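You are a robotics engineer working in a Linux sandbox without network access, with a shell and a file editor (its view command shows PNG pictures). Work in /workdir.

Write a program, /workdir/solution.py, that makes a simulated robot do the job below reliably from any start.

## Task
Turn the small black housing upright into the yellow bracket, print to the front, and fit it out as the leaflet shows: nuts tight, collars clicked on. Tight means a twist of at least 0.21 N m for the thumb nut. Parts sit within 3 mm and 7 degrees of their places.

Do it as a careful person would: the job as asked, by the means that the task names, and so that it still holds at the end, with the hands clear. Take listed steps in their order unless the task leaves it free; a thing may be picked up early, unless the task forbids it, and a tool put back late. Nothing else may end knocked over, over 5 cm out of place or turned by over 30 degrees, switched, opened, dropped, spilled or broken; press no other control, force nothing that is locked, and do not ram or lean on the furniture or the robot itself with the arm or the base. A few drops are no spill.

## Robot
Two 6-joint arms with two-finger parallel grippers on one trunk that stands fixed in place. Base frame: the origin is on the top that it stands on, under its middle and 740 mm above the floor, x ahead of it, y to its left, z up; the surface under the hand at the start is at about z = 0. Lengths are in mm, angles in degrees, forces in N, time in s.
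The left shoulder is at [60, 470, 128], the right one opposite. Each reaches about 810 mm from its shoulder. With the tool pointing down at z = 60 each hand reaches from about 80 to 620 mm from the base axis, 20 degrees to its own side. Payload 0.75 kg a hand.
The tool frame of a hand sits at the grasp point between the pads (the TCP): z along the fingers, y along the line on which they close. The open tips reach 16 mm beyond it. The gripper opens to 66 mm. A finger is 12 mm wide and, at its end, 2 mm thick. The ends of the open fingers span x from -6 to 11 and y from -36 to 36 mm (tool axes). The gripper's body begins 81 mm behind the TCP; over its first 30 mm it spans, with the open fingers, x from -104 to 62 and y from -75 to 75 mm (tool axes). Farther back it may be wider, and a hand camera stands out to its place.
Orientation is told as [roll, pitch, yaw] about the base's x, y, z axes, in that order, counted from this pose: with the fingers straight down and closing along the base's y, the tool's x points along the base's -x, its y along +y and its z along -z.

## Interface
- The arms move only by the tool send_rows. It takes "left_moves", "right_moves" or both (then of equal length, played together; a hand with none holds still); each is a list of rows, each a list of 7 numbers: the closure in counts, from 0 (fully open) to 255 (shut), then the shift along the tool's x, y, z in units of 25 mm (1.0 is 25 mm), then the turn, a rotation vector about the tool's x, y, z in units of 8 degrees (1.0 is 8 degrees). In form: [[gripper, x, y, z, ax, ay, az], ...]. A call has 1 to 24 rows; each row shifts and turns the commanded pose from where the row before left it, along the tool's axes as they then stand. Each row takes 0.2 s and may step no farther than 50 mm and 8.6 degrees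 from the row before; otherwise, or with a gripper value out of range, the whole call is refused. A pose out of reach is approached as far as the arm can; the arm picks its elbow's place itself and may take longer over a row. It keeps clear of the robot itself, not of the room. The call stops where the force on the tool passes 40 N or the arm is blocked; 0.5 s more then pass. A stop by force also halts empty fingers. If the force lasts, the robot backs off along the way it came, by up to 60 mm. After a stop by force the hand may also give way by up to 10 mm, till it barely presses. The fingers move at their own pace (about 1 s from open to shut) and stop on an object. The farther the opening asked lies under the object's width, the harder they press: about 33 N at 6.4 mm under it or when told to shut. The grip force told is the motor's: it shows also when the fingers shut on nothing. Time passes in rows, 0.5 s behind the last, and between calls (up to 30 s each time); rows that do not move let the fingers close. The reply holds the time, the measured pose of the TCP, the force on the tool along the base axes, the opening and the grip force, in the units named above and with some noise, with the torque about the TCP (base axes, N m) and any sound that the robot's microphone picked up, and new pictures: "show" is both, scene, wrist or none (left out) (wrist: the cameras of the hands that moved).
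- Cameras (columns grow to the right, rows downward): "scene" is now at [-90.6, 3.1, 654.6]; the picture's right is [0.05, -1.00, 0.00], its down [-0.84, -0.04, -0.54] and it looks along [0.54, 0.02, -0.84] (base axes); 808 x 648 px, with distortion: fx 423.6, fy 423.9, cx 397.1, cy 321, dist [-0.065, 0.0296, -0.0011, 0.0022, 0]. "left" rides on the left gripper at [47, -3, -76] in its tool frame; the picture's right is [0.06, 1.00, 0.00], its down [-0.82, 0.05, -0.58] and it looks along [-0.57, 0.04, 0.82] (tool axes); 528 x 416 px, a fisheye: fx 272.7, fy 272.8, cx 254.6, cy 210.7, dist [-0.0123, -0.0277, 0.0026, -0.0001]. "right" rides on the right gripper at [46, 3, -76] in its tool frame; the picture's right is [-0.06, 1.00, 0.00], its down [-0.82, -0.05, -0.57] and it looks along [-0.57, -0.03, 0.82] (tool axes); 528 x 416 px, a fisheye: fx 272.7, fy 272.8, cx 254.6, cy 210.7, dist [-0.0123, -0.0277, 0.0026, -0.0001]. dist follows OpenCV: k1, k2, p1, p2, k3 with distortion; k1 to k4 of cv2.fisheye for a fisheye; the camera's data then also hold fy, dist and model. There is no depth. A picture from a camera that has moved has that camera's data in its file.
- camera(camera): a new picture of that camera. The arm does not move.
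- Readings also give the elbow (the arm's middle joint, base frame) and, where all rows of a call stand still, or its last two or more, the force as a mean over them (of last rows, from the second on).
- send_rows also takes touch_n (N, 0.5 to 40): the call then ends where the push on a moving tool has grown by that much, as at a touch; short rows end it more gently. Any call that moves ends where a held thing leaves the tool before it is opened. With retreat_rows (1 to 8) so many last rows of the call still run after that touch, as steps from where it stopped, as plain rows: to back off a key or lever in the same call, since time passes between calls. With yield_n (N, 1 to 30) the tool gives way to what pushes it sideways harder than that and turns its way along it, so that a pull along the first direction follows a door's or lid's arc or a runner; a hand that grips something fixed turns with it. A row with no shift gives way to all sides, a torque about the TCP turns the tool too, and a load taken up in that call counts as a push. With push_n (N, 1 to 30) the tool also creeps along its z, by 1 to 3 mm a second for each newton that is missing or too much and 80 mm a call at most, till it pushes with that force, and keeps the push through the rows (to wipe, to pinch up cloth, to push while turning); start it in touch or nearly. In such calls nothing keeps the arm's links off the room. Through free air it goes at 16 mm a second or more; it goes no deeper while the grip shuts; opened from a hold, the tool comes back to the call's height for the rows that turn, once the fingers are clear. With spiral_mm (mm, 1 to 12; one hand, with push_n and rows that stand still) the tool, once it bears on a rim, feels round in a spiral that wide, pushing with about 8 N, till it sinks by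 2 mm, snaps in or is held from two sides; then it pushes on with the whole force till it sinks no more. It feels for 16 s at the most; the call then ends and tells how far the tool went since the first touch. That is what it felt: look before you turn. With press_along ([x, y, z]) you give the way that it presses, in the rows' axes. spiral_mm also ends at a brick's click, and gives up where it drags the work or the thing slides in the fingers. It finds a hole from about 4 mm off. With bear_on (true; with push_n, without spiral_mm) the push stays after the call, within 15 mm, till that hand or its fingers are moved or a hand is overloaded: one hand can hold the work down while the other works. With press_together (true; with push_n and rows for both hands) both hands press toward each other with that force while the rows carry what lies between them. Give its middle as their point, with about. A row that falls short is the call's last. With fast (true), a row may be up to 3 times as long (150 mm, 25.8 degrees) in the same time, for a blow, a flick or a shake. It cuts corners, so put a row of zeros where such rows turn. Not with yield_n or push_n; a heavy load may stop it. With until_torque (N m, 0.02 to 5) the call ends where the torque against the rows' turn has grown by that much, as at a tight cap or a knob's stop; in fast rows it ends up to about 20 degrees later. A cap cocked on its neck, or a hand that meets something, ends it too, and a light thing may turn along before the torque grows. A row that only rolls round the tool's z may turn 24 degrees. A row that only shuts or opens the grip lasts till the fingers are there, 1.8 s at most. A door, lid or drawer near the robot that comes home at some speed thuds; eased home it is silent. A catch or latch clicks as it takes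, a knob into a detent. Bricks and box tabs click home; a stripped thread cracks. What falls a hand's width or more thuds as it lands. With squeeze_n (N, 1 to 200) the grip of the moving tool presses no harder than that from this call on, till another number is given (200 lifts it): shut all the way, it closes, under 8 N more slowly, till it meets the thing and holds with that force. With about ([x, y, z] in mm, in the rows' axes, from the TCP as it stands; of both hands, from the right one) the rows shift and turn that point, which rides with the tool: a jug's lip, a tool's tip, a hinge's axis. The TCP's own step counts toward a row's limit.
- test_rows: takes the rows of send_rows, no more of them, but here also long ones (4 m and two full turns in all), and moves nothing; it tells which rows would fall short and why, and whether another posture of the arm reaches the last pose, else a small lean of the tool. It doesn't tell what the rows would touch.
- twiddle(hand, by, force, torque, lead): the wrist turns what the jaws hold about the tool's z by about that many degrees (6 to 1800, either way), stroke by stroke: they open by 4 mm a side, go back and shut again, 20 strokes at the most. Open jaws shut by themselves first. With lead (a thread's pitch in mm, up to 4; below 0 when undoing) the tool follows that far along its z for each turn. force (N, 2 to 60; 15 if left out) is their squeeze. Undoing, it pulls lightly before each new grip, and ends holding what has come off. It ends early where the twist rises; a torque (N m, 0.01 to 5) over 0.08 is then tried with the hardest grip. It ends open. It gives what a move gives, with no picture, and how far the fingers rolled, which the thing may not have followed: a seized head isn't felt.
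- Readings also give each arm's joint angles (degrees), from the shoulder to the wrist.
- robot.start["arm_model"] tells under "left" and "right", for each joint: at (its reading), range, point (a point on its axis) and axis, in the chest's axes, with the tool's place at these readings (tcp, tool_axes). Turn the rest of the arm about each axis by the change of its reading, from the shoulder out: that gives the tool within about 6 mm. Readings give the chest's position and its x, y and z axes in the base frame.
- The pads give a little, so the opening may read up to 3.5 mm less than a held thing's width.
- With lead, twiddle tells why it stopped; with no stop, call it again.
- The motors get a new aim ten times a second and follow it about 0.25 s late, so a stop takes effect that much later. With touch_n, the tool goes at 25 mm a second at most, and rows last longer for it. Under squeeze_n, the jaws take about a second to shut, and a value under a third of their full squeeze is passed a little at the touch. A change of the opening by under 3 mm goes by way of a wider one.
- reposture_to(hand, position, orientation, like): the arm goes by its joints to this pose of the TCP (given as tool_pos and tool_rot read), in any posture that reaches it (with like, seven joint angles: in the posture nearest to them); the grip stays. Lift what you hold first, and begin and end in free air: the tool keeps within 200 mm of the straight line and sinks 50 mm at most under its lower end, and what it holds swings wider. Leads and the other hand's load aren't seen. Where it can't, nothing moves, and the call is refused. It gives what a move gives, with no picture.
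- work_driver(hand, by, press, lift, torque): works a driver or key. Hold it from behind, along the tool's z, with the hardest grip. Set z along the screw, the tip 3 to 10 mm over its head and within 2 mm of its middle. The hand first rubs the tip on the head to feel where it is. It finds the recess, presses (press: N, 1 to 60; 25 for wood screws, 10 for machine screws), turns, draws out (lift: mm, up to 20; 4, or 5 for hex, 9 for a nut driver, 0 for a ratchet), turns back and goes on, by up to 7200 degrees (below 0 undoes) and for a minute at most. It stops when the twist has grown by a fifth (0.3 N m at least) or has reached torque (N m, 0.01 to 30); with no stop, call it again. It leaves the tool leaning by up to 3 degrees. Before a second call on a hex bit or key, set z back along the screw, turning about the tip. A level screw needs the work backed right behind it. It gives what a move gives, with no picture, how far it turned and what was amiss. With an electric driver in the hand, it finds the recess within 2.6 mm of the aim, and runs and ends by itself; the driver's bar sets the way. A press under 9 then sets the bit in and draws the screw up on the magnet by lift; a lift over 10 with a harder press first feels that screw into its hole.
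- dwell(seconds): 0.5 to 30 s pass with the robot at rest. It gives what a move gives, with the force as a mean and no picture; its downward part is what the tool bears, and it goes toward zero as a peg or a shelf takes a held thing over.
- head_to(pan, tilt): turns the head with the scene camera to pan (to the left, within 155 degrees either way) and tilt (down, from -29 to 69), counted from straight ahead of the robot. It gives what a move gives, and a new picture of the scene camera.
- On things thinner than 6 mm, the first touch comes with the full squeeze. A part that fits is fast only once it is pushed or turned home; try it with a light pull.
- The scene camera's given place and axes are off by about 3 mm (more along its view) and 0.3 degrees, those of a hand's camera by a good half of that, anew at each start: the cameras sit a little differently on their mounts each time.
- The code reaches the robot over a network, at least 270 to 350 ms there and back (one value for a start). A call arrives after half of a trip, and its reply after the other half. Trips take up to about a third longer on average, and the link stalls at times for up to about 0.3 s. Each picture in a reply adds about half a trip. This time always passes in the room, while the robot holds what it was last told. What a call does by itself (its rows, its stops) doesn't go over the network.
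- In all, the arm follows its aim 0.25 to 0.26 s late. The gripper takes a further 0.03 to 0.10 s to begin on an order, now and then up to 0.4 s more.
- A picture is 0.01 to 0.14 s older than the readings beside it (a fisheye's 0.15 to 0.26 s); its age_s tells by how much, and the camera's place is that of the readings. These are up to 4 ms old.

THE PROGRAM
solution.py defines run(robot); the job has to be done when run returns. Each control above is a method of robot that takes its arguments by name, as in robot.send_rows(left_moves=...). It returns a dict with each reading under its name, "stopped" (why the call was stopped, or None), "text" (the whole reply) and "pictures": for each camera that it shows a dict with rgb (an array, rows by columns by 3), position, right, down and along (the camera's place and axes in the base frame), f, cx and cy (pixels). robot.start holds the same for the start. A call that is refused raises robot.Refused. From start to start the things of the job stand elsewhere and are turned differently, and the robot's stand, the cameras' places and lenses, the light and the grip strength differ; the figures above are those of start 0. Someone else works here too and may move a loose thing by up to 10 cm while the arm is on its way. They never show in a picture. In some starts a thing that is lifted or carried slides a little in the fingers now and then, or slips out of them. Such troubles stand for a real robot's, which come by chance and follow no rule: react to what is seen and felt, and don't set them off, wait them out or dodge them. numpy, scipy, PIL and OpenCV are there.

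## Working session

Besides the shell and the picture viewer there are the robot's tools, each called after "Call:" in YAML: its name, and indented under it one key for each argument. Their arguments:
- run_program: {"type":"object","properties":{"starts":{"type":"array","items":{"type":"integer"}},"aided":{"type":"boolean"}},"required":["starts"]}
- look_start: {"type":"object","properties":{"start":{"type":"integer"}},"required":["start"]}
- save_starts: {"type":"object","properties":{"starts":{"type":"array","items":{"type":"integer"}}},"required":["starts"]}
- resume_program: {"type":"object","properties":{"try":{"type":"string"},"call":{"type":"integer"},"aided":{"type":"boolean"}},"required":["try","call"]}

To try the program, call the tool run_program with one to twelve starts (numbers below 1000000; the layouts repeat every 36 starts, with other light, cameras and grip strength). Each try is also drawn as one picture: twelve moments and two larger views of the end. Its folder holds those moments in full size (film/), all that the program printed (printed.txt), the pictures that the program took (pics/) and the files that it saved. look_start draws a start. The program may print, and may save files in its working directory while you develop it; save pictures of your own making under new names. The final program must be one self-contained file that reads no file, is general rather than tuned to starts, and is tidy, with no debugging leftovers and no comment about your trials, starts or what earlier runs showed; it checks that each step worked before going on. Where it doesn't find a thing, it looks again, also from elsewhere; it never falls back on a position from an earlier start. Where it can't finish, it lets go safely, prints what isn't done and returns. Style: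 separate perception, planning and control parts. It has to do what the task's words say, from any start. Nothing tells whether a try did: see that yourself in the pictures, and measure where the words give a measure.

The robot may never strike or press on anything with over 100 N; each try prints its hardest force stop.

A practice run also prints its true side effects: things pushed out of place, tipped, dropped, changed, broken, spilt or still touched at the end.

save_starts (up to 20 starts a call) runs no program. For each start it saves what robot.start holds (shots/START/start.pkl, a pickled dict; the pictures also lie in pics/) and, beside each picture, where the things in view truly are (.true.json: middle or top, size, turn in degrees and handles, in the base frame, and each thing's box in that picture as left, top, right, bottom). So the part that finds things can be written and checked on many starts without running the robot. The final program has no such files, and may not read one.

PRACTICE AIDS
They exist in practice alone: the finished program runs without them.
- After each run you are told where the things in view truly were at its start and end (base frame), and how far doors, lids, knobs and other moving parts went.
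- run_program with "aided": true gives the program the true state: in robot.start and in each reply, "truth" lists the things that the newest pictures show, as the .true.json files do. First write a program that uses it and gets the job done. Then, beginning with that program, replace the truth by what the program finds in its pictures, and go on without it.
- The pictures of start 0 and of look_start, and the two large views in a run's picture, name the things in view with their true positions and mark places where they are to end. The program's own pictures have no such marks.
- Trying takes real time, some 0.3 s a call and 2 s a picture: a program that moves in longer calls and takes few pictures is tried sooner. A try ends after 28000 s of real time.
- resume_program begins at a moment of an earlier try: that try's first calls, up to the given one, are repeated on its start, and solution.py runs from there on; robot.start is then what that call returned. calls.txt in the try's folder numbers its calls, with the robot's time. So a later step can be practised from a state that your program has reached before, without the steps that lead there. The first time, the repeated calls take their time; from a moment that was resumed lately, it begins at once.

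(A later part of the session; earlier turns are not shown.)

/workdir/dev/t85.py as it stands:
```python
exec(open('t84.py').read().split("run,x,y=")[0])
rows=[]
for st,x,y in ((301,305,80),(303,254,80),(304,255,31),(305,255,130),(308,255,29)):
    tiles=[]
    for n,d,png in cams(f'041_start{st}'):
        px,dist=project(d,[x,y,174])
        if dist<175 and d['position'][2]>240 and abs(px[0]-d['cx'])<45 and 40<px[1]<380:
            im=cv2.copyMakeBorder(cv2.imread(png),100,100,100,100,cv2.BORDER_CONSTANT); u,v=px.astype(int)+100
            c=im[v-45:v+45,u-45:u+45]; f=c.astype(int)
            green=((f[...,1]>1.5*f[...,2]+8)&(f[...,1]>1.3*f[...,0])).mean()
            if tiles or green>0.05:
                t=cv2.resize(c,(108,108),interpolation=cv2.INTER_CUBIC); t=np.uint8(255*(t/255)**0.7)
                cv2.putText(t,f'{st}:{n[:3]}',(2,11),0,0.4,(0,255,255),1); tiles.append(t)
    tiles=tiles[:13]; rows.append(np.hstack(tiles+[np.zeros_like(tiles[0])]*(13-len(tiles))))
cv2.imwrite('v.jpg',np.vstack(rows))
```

View /workdir/dev/ends042.jpg

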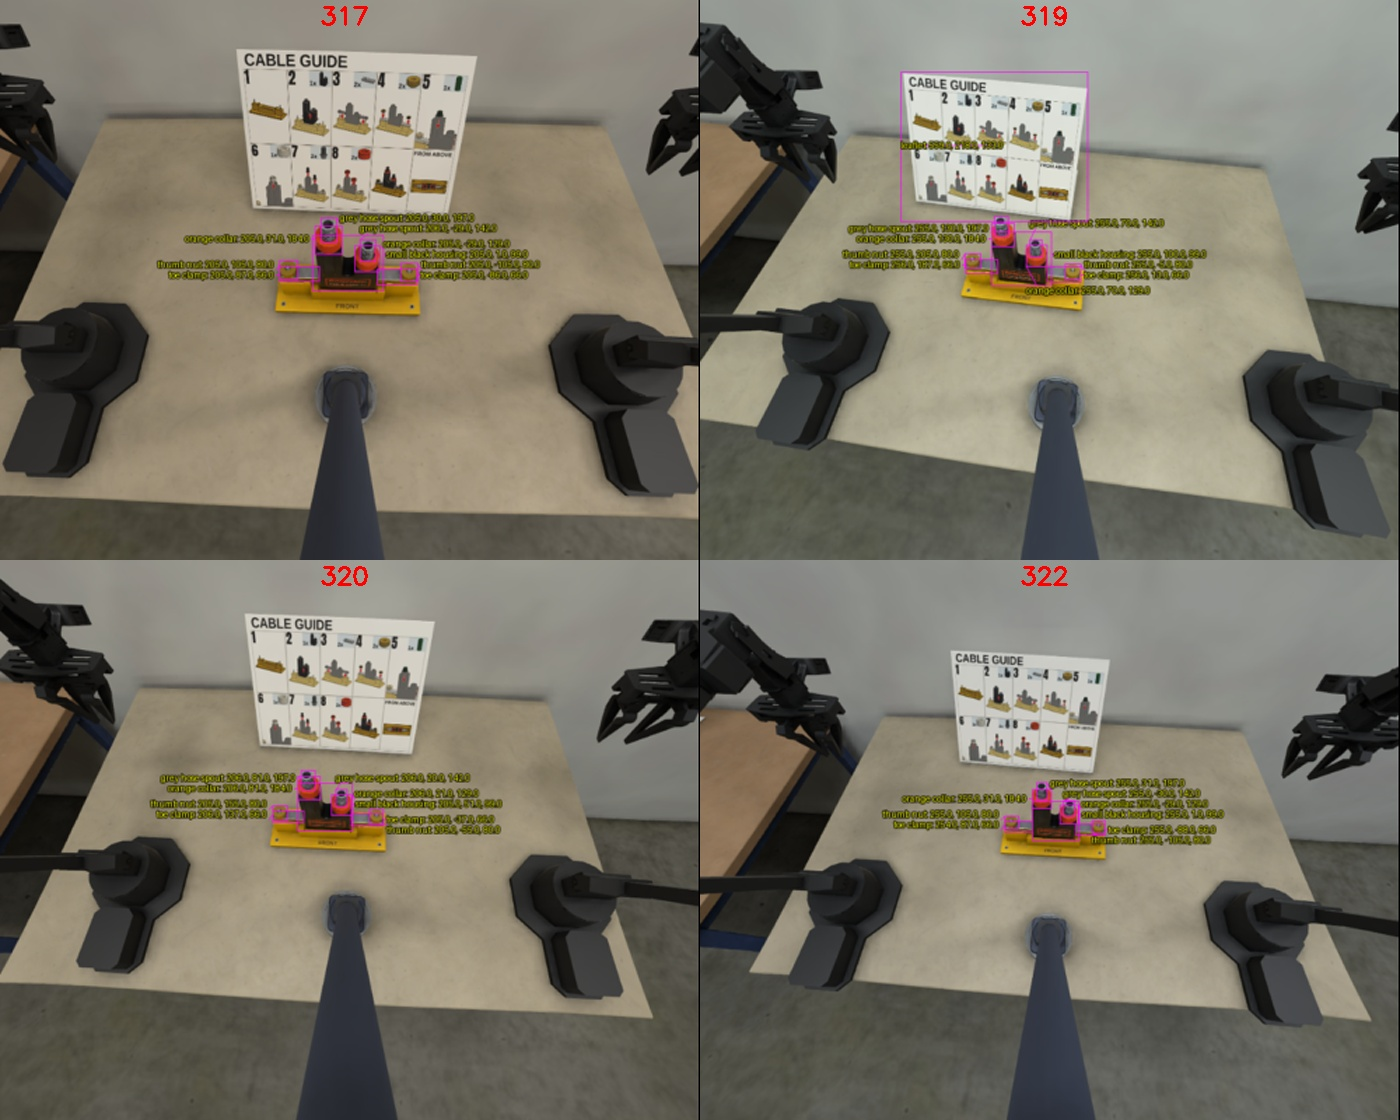

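Call:
run_program:
  starts: [324,325,326,327,328,329,330,331,332,333,334,335]
  aided: false

```text
start 324: the program ran to its end; ended at 1101 s after 649 calls; force stops 0; side effects: none; picture: runs/043_start324/film.png
truly, at the start (base frame, mm): small black housing middle [348.0, 332.0, 19.0], turned -86.0 degrees; green spring middle [472.0, 182.0, 23.0], turned 52.0 degrees; white slider middle [194.0, 165.0, 7.0], turned -53.0 degrees; toe clamp middle [397.0, 63.0, 6.0], turned 110.0 degrees; grey hose spout middle [182.0, -120.0, 25.0], turned -46.0 degrees; toe clamp middle [527.0, -281.0, 6.0], turned 19.0 degrees; grey hose spout middle [464.0, 91.0, 25.0], turned 99.0 degrees; thumb nut middle [181.0, -223.0, 8.0], turned 100.0 degrees; orange collar middle [346.0, -143.0, 10.0], turned -87.0 degrees; thumb nut middle [270.0, -254.0, 8.0], turned 48.0 degrees; orange collar middle [297.0, -338.0, 10.0], turned -133.0 degrees; leaflet middle [611.0, 41.0, 133.0], turned -89.0 degrees
truly, at the end (base frame, mm): small black housing middle [305.0, 51.0, 99.0], turned -90.0 degrees; toe clamp middle [305.0, 138.0, 66.0], turned 90.0 degrees; grey hose spout middle [304.0, 21.0, 142.0], turned -61.0 degrees; toe clamp middle [306.0, -37.0, 66.0], turned -90.0 degrees; grey hose spout middle [306.0, 81.0, 197.0], turned 82.0 degrees; thumb nut middle [305.0, 155.0, 80.0], turned 133.0 degrees; orange collar middle [305.0, 21.0, 129.0], turned -72.0 degrees; thumb nut middle [305.0, -55.0, 80.0], turned 27.0 degrees; orange collar middle [305.0, 81.0, 184.0], turned 62.0 degrees
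The cable guide is assembled.

start 325: the program ran to its end; ended at 1244 s after 704 calls; force stops 0; side effects: none; picture: runs/043_start325/film.png
truly, at the start (base frame, mm): small black housing middle [164.0, 273.0, 19.0], turned -107.0 degrees; green spring middle [40.0, 87.0, 23.0], turned 24.0 degrees; white slider middle [247.0, 388.0, 7.0], turned -81.0 degrees; toe clamp middle [200.0, -433.0, 6.0], turned 23.0 degrees; grey hose spout middle [339.0, -138.0, 25.0], turned 146.0 degrees; toe clamp middle [167.0, -192.0, 6.0], turned 2.0 degrees; grey hose spout middle [334.0, -32.0, 25.0], turned -55.0 degrees; thumb nut middle [54.0, -326.0, 8.0], turned -40.0 degrees; orange collar middle [302.0, -219.0, 10.0], turned 94.0 degrees; thumb nut middle [99.0, -251.0, 8.0], turned -102.0 degrees; orange collar middle [380.0, -356.0, 10.0], turned 33.0 degrees; leaflet middle [495.0, 42.0, 133.0], turned -86.0 degrees
truly, at the end (base frame, mm): small black housing middle [205.0, 1.0, 99.0], turned -90.0 degrees; toe clamp middle [204.0, 88.0, 66.0], turned 90.0 degrees; grey hose spout middle [205.0, -29.0, 142.0], turned 175.0 degrees; toe clamp middle [205.0, -87.0, 66.0], turned -90.0 degrees; grey hose spout middle [204.0, 31.0, 197.0], turned -70.0 degrees; thumb nut middle [205.0, 105.0, 80.0], turned 49.0 degrees; orange collar middle [205.0, -29.0, 129.0], turned 125.0 degrees; thumb nut middle [205.0, -105.0, 80.0], turned -152.0 degrees; orange collar middle [205.0, 31.0, 184.0], turned -42.0 degrees
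Could not fit the left thumb nut: the thumb nut is not where it was.
Could not fit the left thumb nut: the thumb nut has slipped out of the fingers.
Could not fit the left thumb nut: the thumb nut does not stay put in the fingers.
The cable guide is assembled.

start 326: the program ran to its end; ended at 1188 s after 667 calls; force stops 0; side effects: none; picture: runs/043_start326/film.png
truly, at the start (base frame, mm): small black housing middle [366.0, 197.0, 19.0], turned -104.0 degrees; green spring middle [367.0, 346.0, 23.0], turned -147.0 degrees; white slider middle [414.0, 321.0, 7.0], turned -152.0 degrees; toe clamp middle [465.0, -112.0, 6.0], turned 115.0 degrees; grey hose spout middle [377.0, -326.0, 25.0], turned 126.0 degrees; toe clamp middle [436.0, -18.0, 6.0], turned -142.0 degrees; grey hose spout middle [60.0, -116.0, 25.0], turned -38.0 degrees; thumb nut middle [147.0, -377.0, 8.0], turned -175.0 degrees; orange collar middle [464.0, -354.0, 10.0], turned -89.0 degrees; thumb nut middle [243.0, -347.0, 8.0], turned 145.0 degrees; orange collar middle [351.0, -403.0, 10.0], turned -104.0 degrees; leaflet middle [658.0, 23.0, 133.0], turned -88.0 degrees
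truly, at the end (base frame, mm): small black housing middle [305.0, -51.0, 99.0], turned -90.0 degrees; green spring middle [305.0, -20.0, 135.0], turned 28.0 degrees; white slider middle [305.0, -20.0, 164.0], turned 28.0 degrees; toe clamp middle [305.0, 38.0, 66.0], turned 90.0 degrees; grey hose spout middle [304.0, -21.0, 197.0], turned 158.0 degrees; toe clamp middle [305.0, -138.0, 66.0], turned -90.0 degrees; grey hose spout middle [304.0, -81.0, 142.0], turned -52.0 degrees; thumb nut middle [305.0, 55.0, 80.0], turned -64.0 degrees; orange collar middle [305.0, -81.0, 129.0], turned -45.0 degrees; thumb nut middle [305.0, -155.0, 80.0], turned 155.0 degrees; orange collar middle [304.0, -21.0, 184.0], turned -56.0 degrees
Could not fit the housing: the housing has slipped out of the fingers.
Could not fit the left thumb nut: the thumb nut is not where it was.
The cable guide is assembled.

start 327: the program ran to its end; ended at 1201 s after 702 calls; force stops 0; side effects: none; picture: runs/043_start327/film.png
truly, at the start (base frame, mm): small black housing middle [247.0, 251.0, 19.0], turned -81.0 degrees; green spring middle [389.0, 38.0, 23.0], turned -15.0 degrees; white slider middle [182.0, -74.0, 7.0], turned 171.0 degrees; toe clamp middle [5.0, -102.0, 6.0], turned -51.0 degrees; grey hose spout middle [400.0, -310.0, 25.0], turned -180.0 degrees; toe clamp middle [387.0, -13.0, 6.0], turned 16.0 degrees; grey hose spout middle [88.0, -81.0, 25.0], turned 84.0 degrees; thumb nut middle [265.0, -223.0, 8.0], turned -111.0 degrees; orange collar middle [327.0, -221.0, 10.0], turned -70.0 degrees; thumb nut middle [220.0, -311.0, 8.0], turned -104.0 degrees; orange collar middle [286.0, -384.0, 10.0], turned -116.0 degrees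; leaflet middle [574.0, -57.0, 133.0], turned -98.0 degrees
truly, at the end (base frame, mm): small black housing middle [256.0, 1.0, 99.0], turned -90.0 degrees; green spring middle [256.0, 31.0, 135.0], turned -27.0 degrees; white slider middle [256.0, 30.0, 164.0], turned 128.0 degrees; toe clamp middle [254.0, -87.0, 66.0], turned -91.0 degrees; grey hose spout middle [256.0, 31.0, 197.0], turned 31.0 degrees; toe clamp middle [254.0, 87.0, 66.0], turned 90.0 degrees; grey hose spout middle [256.0, -29.0, 142.0], turned 68.0 degrees; thumb nut middle [255.0, 105.0, 80.0], turned -98.0 degrees; orange collar middle [256.0, -29.0, 129.0], turned -54.0 degrees; thumb nut middle [255.0, -105.0, 80.0], turned -122.0 degrees; orange collar middle [256.0, 31.0, 184.0], turned 155.0 degrees
Could not fit the right toe clamp: the toe clamp is not where it was.
The cable guide is assembled.

start 328: the program ran to its end; ended at 1508 s after 878 calls; force stops 1, the hardest at 40 N; side effects: none; picture: runs/043_start328/film.png
truly, at the start (base frame, mm): small black housing middle [92.0, 253.0, 19.0], turned -79.0 degrees; green spring middle [199.0, 387.0, 23.0], turned 82.0 degrees; white slider middle [293.0, 314.0, 7.0], turned 140.0 degrees; toe clamp middle [23.0, -115.0, 6.0], turned -79.0 degrees; grey hose spout middle [185.0, -193.0, 25.0], turned -103.0 degrees; toe clamp middle [224.0, 16.0, 6.0], turned -94.0 degrees; grey hose spout middle [271.0, -260.0, 25.0], turned 89.0 degrees; thumb nut middle [41.0, -314.0, 8.0], turned -175.0 degrees; orange collar middle [121.0, -335.0, 10.0], turned -125.0 degrees; thumb nut middle [186.0, -269.0, 8.0], turned -83.0 degrees; orange collar middle [201.0, -367.0, 10.0], turned -94.0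 degrees; leaflet middle [413.0, -3.0, 133.0], turned -100.0 degrees
truly, at the end (base frame, mm): small black housing middle [155.0, 0.0, 99.0], turned -90.0 degrees; green spring middle [156.0, 31.0, 135.0], turned 37.0 degrees; white slider middle [155.0, 30.0, 164.0], turned 96.0 degrees; toe clamp middle [154.0, -86.0, 66.0], turned -90.0 degrees; grey hose spout middle [155.0, 30.0, 197.0], turned -19.0 degrees; toe clamp middle [155.0, 86.0, 66.0], turned 91.0 degrees; grey hose spout middle [155.0, -30.0, 142.0], turned 87.0 degrees; thumb nut middle [155.0, 105.0, 80.0], turned 125.0 degrees; orange collar middle [155.0, 30.0, 184.0], turned -81.0 degrees; thumb nut middle [155.0, -105.0, 80.0], turned -95.0 degrees; orange collar middle [155.0, -30.0, 129.0], turned -64.0 degrees
Could not fit the housing: the fingers did not get hold of the toe clamp.
Could not fit the left toe clamp: the toe clamp has slipped out of the fingers.
Could not fit the short spout: the hose spout has slipped out of the fingers.
Could not fit the tall spout: the fingers did not get hold of the hose spout.
Could not fit the tall spout: the fingers did not get hold of the hose spout.
Could not fit the tall spout: the fingers did not get hold of the hose spout.
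Could not fit the tall collar: there is no clear route.
The cable guide is assembled.

start 329: the program ran to its end; ended at 1098 s after 638 calls; force stops 0; side effects: none; picture: runs/043_start329/film.png
truly, at the start (base frame, mm): small black housing middle [336.0, 330.0, 19.0], turned -91.0 degrees; green spring middle [366.0, 218.0, 23.0], turned 133.0 degrees; white slider middle [189.0, 217.0, 7.0], turned 46.0 degrees; toe clamp middle [475.0, -18.0, 6.0], turned 157.0 degrees; grey hose spout middle [198.0, -62.0, 25.0], turned -71.0 degrees; toe clamp middle [465.0, -145.0, 6.0], turned -165.0 degrees; grey hose spout middle [511.0, 73.0, 25.0], turned -91.0 degrees; thumb nut middle [189.0, -309.0, 8.0], turned -108.0 degrees; orange collar middle [298.0, -281.0, 10.0], turned -92.0 degrees; thumb nut middle [244.0, -169.0, 8.0], turned -94.0 degrees; orange collar middle [529.0, -297.0, 10.0], turned -106.0 degrees; leaflet middle [644.0, 15.0, 133.0], turned -90.0 degrees
truly, at the end (base frame, mm): small black housing middle [305.0, 50.0, 99.0], turned -90.0 degrees; toe clamp middle [305.0, 137.0, 66.0], turned 89.0 degrees; grey hose spout middle [305.0, 20.0, 142.0], turned -86.0 degrees; toe clamp middle [305.0, -36.0, 66.0], turned -90.0 degrees; grey hose spout middle [305.0, 81.0, 197.0], turned -108.0 degrees; thumb nut middle [305.0, 155.0, 80.0], turned -71.0 degrees; orange collar middle [305.0, 80.0, 184.0], turned 88.0 degrees; thumb nut middle [305.0, -55.0, 80.0], turned -114.0 degrees; orange collar middle [305.0, 20.0, 129.0], turned -60.0 degrees
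Could not fit the right toe clamp: the toe clamp is not where it was.
The cable guide is assembled.

start 330: the program ran to its end; ended at 1109 s after 662 calls; force stops 0; side effects: none; picture: runs/043_start330/film.png
truly, at the start (base frame, mm): small black housing middle [194.0, 302.0, 19.0], turned -91.0 degrees; green spring middle [305.0, 157.0, 23.0], turned 144.0 degrees; white slider middle [25.0, 230.0, 7.0], turned 133.0 degrees; toe clamp middle [241.0, -395.0, 6.0], turned 16.0 degrees; grey hose spout middle [245.0, 168.0, 25.0], turned 110.0 degrees; toe clamp middle [292.0, -85.0, 6.0], turned 109.0 degrees; grey hose spout middle [303.0, 22.0, 25.0], turned 78.0 degrees; thumb nut middle [214.0, -170.0, 8.0], turned -81.0 degrees; orange collar middle [176.0, -241.0, 10.0], turned -105.0 degrees; thumb nut middle [30.0, -309.0, 8.0], turned 61.0 degrees; orange collar middle [141.0, -329.0, 10.0], turned -99.0 degrees; leaflet middle [468.0, 92.0, 133.0], turned -85.0 degrees
truly, at the end (base frame, mm): small black housing middle [155.0, 50.0, 99.0], turned -90.0 degrees; toe clamp middle [156.0, 137.0, 66.0], turned 90.0 degrees; grey hose spout middle [156.0, 20.0, 142.0], turned 95.0 degrees; toe clamp middle [155.0, -36.0, 66.0], turned -91.0 degrees; grey hose spout middle [155.0, 80.0, 197.0], turned 64.0 degrees; thumb nut middle [155.0, -55.0, 80.0], turned -96.0 degrees; orange collar middle [155.0, 20.0, 129.0], turned -119.0 degrees; thumb nut middle [155.0, 155.0, 80.0], turned 13.0 degrees; orange collar middle [155.0, 80.0, 184.0], turned 126.0 degrees; leaflet middle [468.0, 92.0, 133.0], turned -85.0 degrees
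The cable guide is assembled.

start 331: the program ran to its end; ended at 1071 s after 625 calls; force stops 0; side effects: none; picture: runs/043_start331/film.png
truly, at the start (base frame, mm): small black housing middle [174.0, 265.0, 19.0], turned -110.0 degrees; green spring middle [282.0, 427.0, 23.0], turned -100.0 degrees; white slider middle [350.0, -77.0, 7.0], turned 149.0 degrees; toe clamp middle [373.0, -175.0, 6.0], turned -158.0 degrees; grey hose spout middle [386.0, -383.0, 25.0], turned -102.0 degrees; toe clamp middle [507.0, -311.0, 6.0], turned -71.0 degrees; grey hose spout middle [99.0, -88.0, 25.0], turned 168.0 degrees; thumb nut middle [58.0, -255.0, 8.0], turned -175.0 degrees; orange collar middle [386.0, -276.0, 10.0], turned -113.0 degrees; thumb nut middle [236.0, -296.0, 8.0], turned -60.0 degrees; orange collar middle [472.0, -230.0, 10.0], turned -66.0 degrees; leaflet middle [575.0, 50.0, 133.0], turned -94.0 degrees
truly, at the end (base frame, mm): small black housing middle [255.0, 1.0, 99.0], turned -90.0 degrees; toe clamp middle [255.0, -86.0, 66.0], turned -90.0 degrees; grey hose spout middle [255.0, -29.0, 142.0], turned -43.0 degrees; toe clamp middle [254.0, 87.0, 66.0], turned 90.0 degrees; grey hose spout middle [255.0, 31.0, 197.0], turned -162.0 degrees; thumb nut middle [255.0, 105.0, 80.0], turned 166.0 degrees; orange collar middle [255.0, -29.0, 129.0], turned -83.0 degrees; thumb nut middle [255.0, -105.0, 80.0], turned -81.0 degrees; orange collar middle [255.0, 31.0, 184.0], turned -111.0 degrees
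The cable guide is assembled.

start 332: the program ran to its end; ended at 1370 s after 763 calls; force stops 0; side effects: none; picture: runs/043_start332/film.png
truly, at the start (base frame, mm): small black housing middle [371.0, 296.0, 19.0], turned -98.0 degrees; green spring middle [369.0, 113.0, 23.0], turned 36.0 degrees; white slider middle [198.0, 355.0, 7.0], turned -4.0 degrees; toe clamp middle [500.0, -292.0, 6.0], turned 169.0 degrees; grey hose spout middle [421.0, 146.0, 25.0], turned -3.0 degrees; toe clamp middle [440.0, 38.0, 6.0], turned 171.0 degrees; grey hose spout middle [171.0, -352.0, 25.0], turned 89.0 degrees; thumb nut middle [339.0, -176.0, 8.0], turned -74.0 degrees; orange collar middle [432.0, -184.0, 10.0], turned -75.0 degrees; thumb nut middle [230.0, -201.0, 8.0], turned -7.0 degrees; orange collar middle [358.0, -342.0, 10.0], turned -93.0 degrees; leaflet middle [605.0, 12.0, 133.0], turned -94.0 degrees
truly, at the end (base frame, mm): small black housing middle [305.0, 50.0, 99.0], turned -90.0 degrees; green spring middle [306.0, 80.0, 135.0], turned -123.0 degrees; white slider middle [305.0, 81.0, 164.0], turned -23.0 degrees; toe clamp middle [305.0, -38.0, 66.0], turned -90.0 degrees; grey hose spout middle [305.0, 20.0, 142.0], turned -34.0 degrees; toe clamp middle [305.0, 138.0, 66.0], turned 90.0 degrees; grey hose spout middle [306.0, 80.0, 197.0], turned -48.0 degrees; thumb nut middle [305.0, -55.0, 80.0], turned -76.0 degrees; orange collar middle [305.0, 20.0, 129.0], turned -44.0 degrees; thumb nut middle [305.0, 155.0, 80.0], turned 18.0 degrees; orange collar middle [305.0, 80.0, 184.0], turned 103.0 degrees
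The cable guide is assembled.

start 333: the program ran to its end; ended at 1214 s after 724 calls; force stops 0; side effects: none; picture: runs/043_start333/film.png
truly, at the start (base frame, mm): small black housing middle [358.0, 231.0, 19.0], turned -103.0 degrees; green spring middle [230.0, 384.0, 23.0], turned 152.0 degrees; white slider middle [33.0, 279.0, 7.0], turned 28.0 degrees; toe clamp middle [358.0, -62.0, 6.0], turned -83.0 degrees; grey hose spout middle [423.0, -44.0, 25.0], turned 126.0 degrees; toe clamp middle [96.0, -93.0, 6.0], turned 64.0 degrees; grey hose spout middle [170.0, -340.0, 25.0], turned 95.0 degrees; thumb nut middle [73.0, -332.0, 8.0], turned -130.0 degrees; orange collar middle [247.0, -311.0, 10.0], turned -87.0 degrees; thumb nut middle [260.0, -240.0, 8.0], turned 42.0 degrees; orange collar middle [413.0, -235.0, 10.0], turned -113.0 degrees; leaflet middle [594.0, -130.0, 133.0], turned -88.0 degrees
truly, at the end (base frame, mm): small black housing middle [256.0, 0.0, 99.0], turned -90.0 degrees; green spring middle [255.0, 29.0, 135.0], turned 126.0 degrees; white slider middle [255.0, 30.0, 164.0], turned 173.0 degrees; toe clamp middle [254.0, 87.0, 66.0], turned 90.0 degrees; grey hose spout middle [255.0, 29.0, 197.0], turned 155.0 degrees; toe clamp middle [255.0, -87.0, 66.0], turned -90.0 degrees; grey hose spout middle [256.0, -31.0, 142.0], turned 125.0 degrees; thumb nut middle [255.0, 105.0, 80.0], turned -148.0 degrees; orange collar middle [256.0, 30.0, 184.0], turned 154.0 degrees; thumb nut middle [255.0, -105.0, 80.0], turned 21.0 degrees; orange collar middle [256.0, -30.0, 129.0], turned -82.0 degrees
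The cable guide is assembled.

start 334: the program ran to its end; ended at 1103 s after 630 calls; force stops 0; side effects: none; picture: runs/043_start334/film.png
truly, at the start (base frame, mm): small black housing middle [377.0, 302.0, 19.0], turned -89.0 degrees; green spring middle [376.0, 160.0, 23.0], turned 144.0 degrees; white slider middle [111.0, 217.0, 7.0], turned 125.0 degrees; toe clamp middle [566.0, -299.0, 6.0], turned 157.0 degrees; grey hose spout middle [209.0, -297.0, 25.0], turned 0.0 degrees; toe clamp middle [54.0, -117.0, 6.0], turned -61.0 degrees; grey hose spout middle [319.0, -207.0, 25.0], turned 119.0 degrees; thumb nut middle [234.0, -148.0, 8.0], turned -121.0 degrees; orange collar middle [495.0, -153.0, 10.0], turned -67.0 degrees; thumb nut middle [384.0, -154.0, 8.0], turned -121.0 degrees; orange collar middle [448.0, -230.0, 10.0], turned 161.0 degrees; leaflet middle [651.0, 142.0, 133.0], turned -91.0 degrees
truly, at the end (base frame, mm): small black housing middle [305.0, 51.0, 99.0], turned -91.0 degrees; green spring middle [306.0, 80.0, 135.0], turned 86.0 degrees; white slider middle [306.0, 81.0, 164.0], turned 142.0 degrees; toe clamp middle [304.0, 138.0, 66.0], turned 90.0 degrees; grey hose spout middle [306.0, 81.0, 197.0], turned -134.0 degrees; toe clamp middle [306.0, -36.0, 66.0], turned -90.0 degrees; grey hose spout middle [305.0, 20.0, 142.0], turned 136.0 degrees; thumb nut middle [305.0, 155.0, 80.0], turned 114.0 degrees; orange collar middle [305.0, 81.0, 184.0], turned 23.0 degrees; thumb nut middle [305.0, -55.0, 80.0], turned -125.0 degrees; orange collar middle [305.0, 21.0, 129.0], turned -169.0 degrees
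Could not fit the housing: the housing is not where it was.
The cable guide is assembled.

start 335: the program ran to its end; ended at 1484 s after 808 calls; force stops 0; side effects: none; picture: runs/043_start335/film.png
truly, at the start (base frame, mm): small black housing middle [271.0, 188.0, 19.0], turned -93.0 degrees; green spring middle [382.0, 305.0, 23.0], turned 36.0 degrees; white slider middle [404.0, 354.0, 7.0], turned -73.0 degrees; toe clamp middle [319.0, -242.0, 6.0], turned -54.0 degrees; grey hose spout middle [474.0, 106.0, 25.0], turned 22.0 degrees; toe clamp middle [102.0, -137.0, 6.0], turned 19.0 degrees; grey hose spout middle [132.0, -267.0, 25.0], turned -22.0 degrees; thumb nut middle [210.0, -237.0, 8.0], turned 168.0 degrees; orange collar middle [424.0, -261.0, 10.0], turned -120.0 degrees; thumb nut middle [323.0, -415.0, 8.0], turned -81.0 degrees; orange collar middle [470.0, -388.0, 10.0], turned -117.0 degrees; leaflet middle [651.0, -166.0, 133.0], turned -87.0 degrees
truly, at the end (base frame, mm): small black housing middle [305.0, -50.0, 99.0], turned -90.0 degrees; white slider middle [305.0, -20.0, 164.0], turned 112.0 degrees; toe clamp middle [305.0, 37.0, 66.0], turned 90.0 degrees; grey hose spout middle [305.0, -20.0, 197.0], turned 113.0 degrees; toe clamp middle [306.0, -137.0, 66.0], turned -90.0 degrees; grey hose spout middle [306.0, -80.0, 142.0], turned -24.0 degrees; thumb nut middle [305.0, -155.0, 80.0], turned 135.0 degrees; orange collar middle [305.0, -80.0, 129.0], turned -90.0 degrees; thumb nut middle [305.0, 55.0, 80.0], turned 39.0 degrees; orange collar middle [305.0, -20.0, 184.0], turned -71.0 degrees
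The cable guide is assembled.
```

```bash
cd /workdir/dev && sed -e "s/((301,305,80).*(308,255,29))/((324,305,81),(325,205,31),(329,305,80),(330,155,80),(331,255,31),(335,305,-20))/; s/041_start/043_start/; s/v.jpg/bores043.jpg/" t85.py > t86.py && python3 t86.py; cd /workdir; echo "slips per try:"; grep -c "slipped out" runs/04[123]_start3*/printed.txt | grep -v ":0" | sed 's#runs/##; s#/printed.txt##' | tr '\n' ' '; echo; echo "tries with slips: $(grep -l 'slipped out' runs/04[123]_start3*/printed.txt | wc -l), slips: $(cat runs/04[123]_start3*/printed.txt | grep -c 'slipped out')"; cat runs/04[123]_start3*/printed.txt | sed -E 's/^Could not [^:]*: //; s/the (housing|toe clamp|thumb nut|spring|slider|hose spout|collar)/X/' | sort | uniq -c | sort -rn; cmp solution.py runs/043_start335/solution.py && cmp solution.py runs/041_start300/solution.py && echo "same program in all three batches"
```

```text
slips per try:
041_start300:2 041_start301:2 041_start303:2 041_start307:1 041_start308:2 041_start310:1 042_start314:1 042_start317:1 042_start319:1 043_start325:1 043_start326:1 043_start328:2 
tries with slips: 12, slips: 17
     36 The cable guide is assembled.
     17 X has slipped out of the fingers.
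     11 X is not where it was.
      4 the fingers did not get hold of X.
      2 there is no clear route.
      2 it is not seen in its place.
      1 the fingers have lost it.
      1 the fingers are not round it.
      1 the arm was stopped on its way.
      1 X does not stay put in the fingers.
same program in all three batches
```

View /workdir/dev/bores043.jpg

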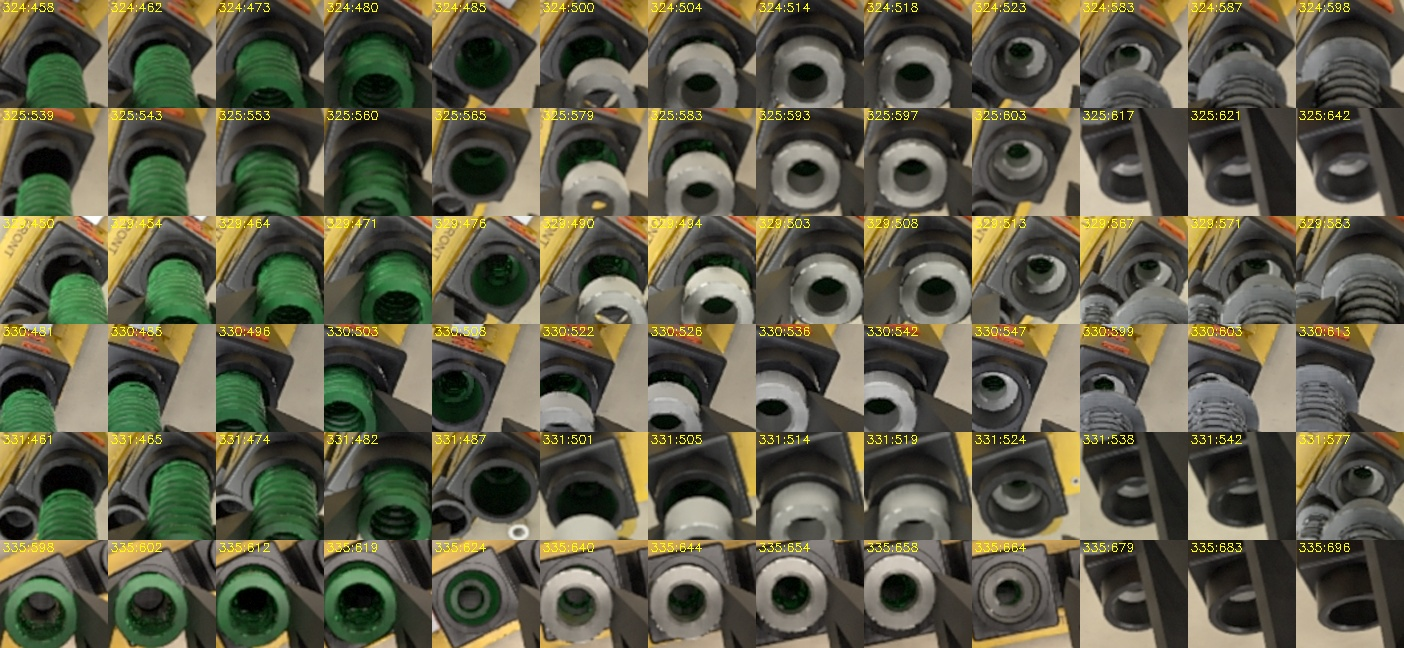

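View /workdir/runs/043_start328/film.png

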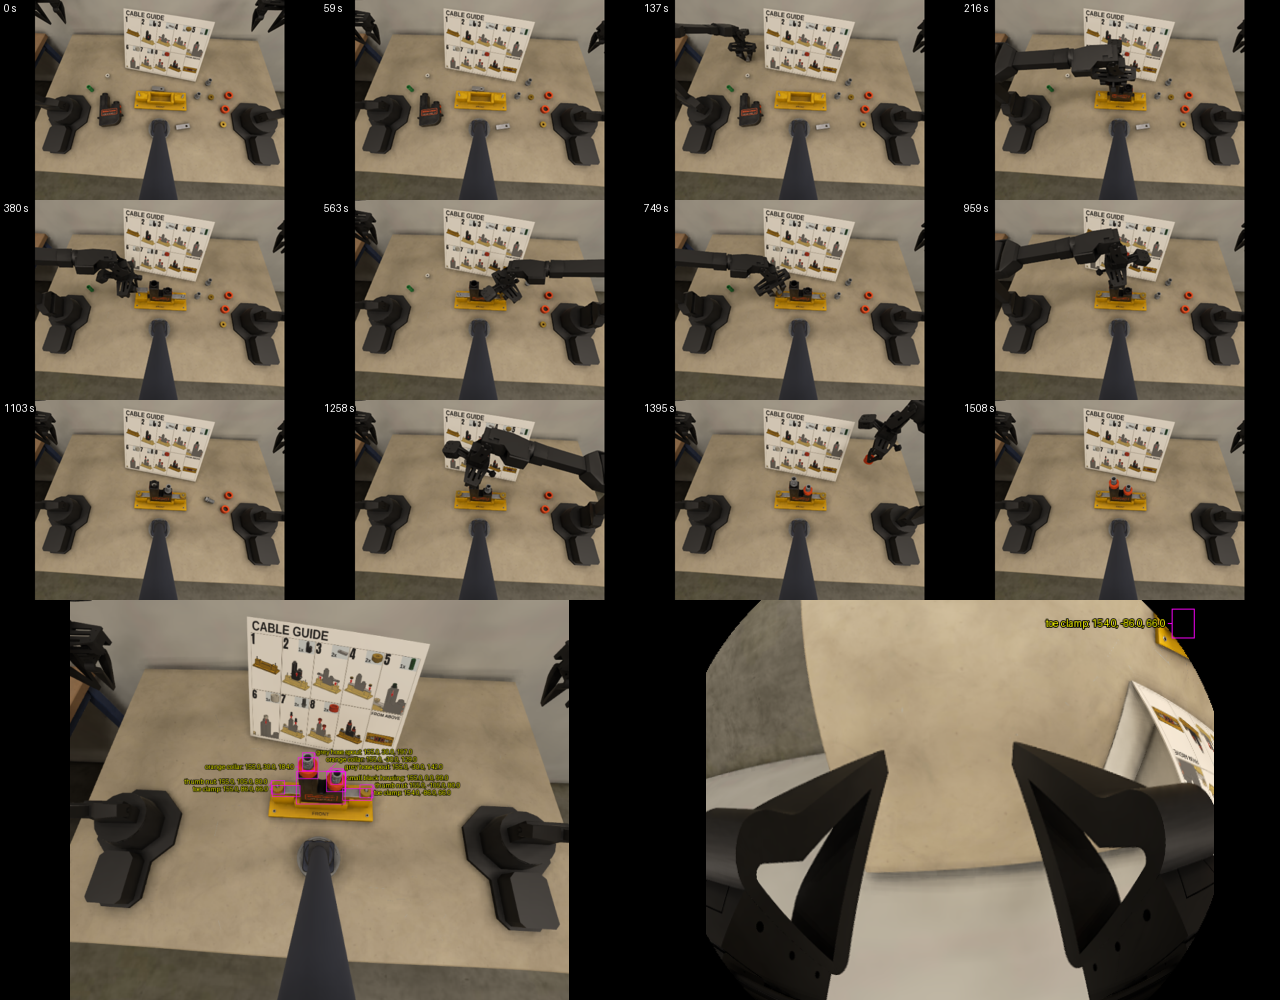

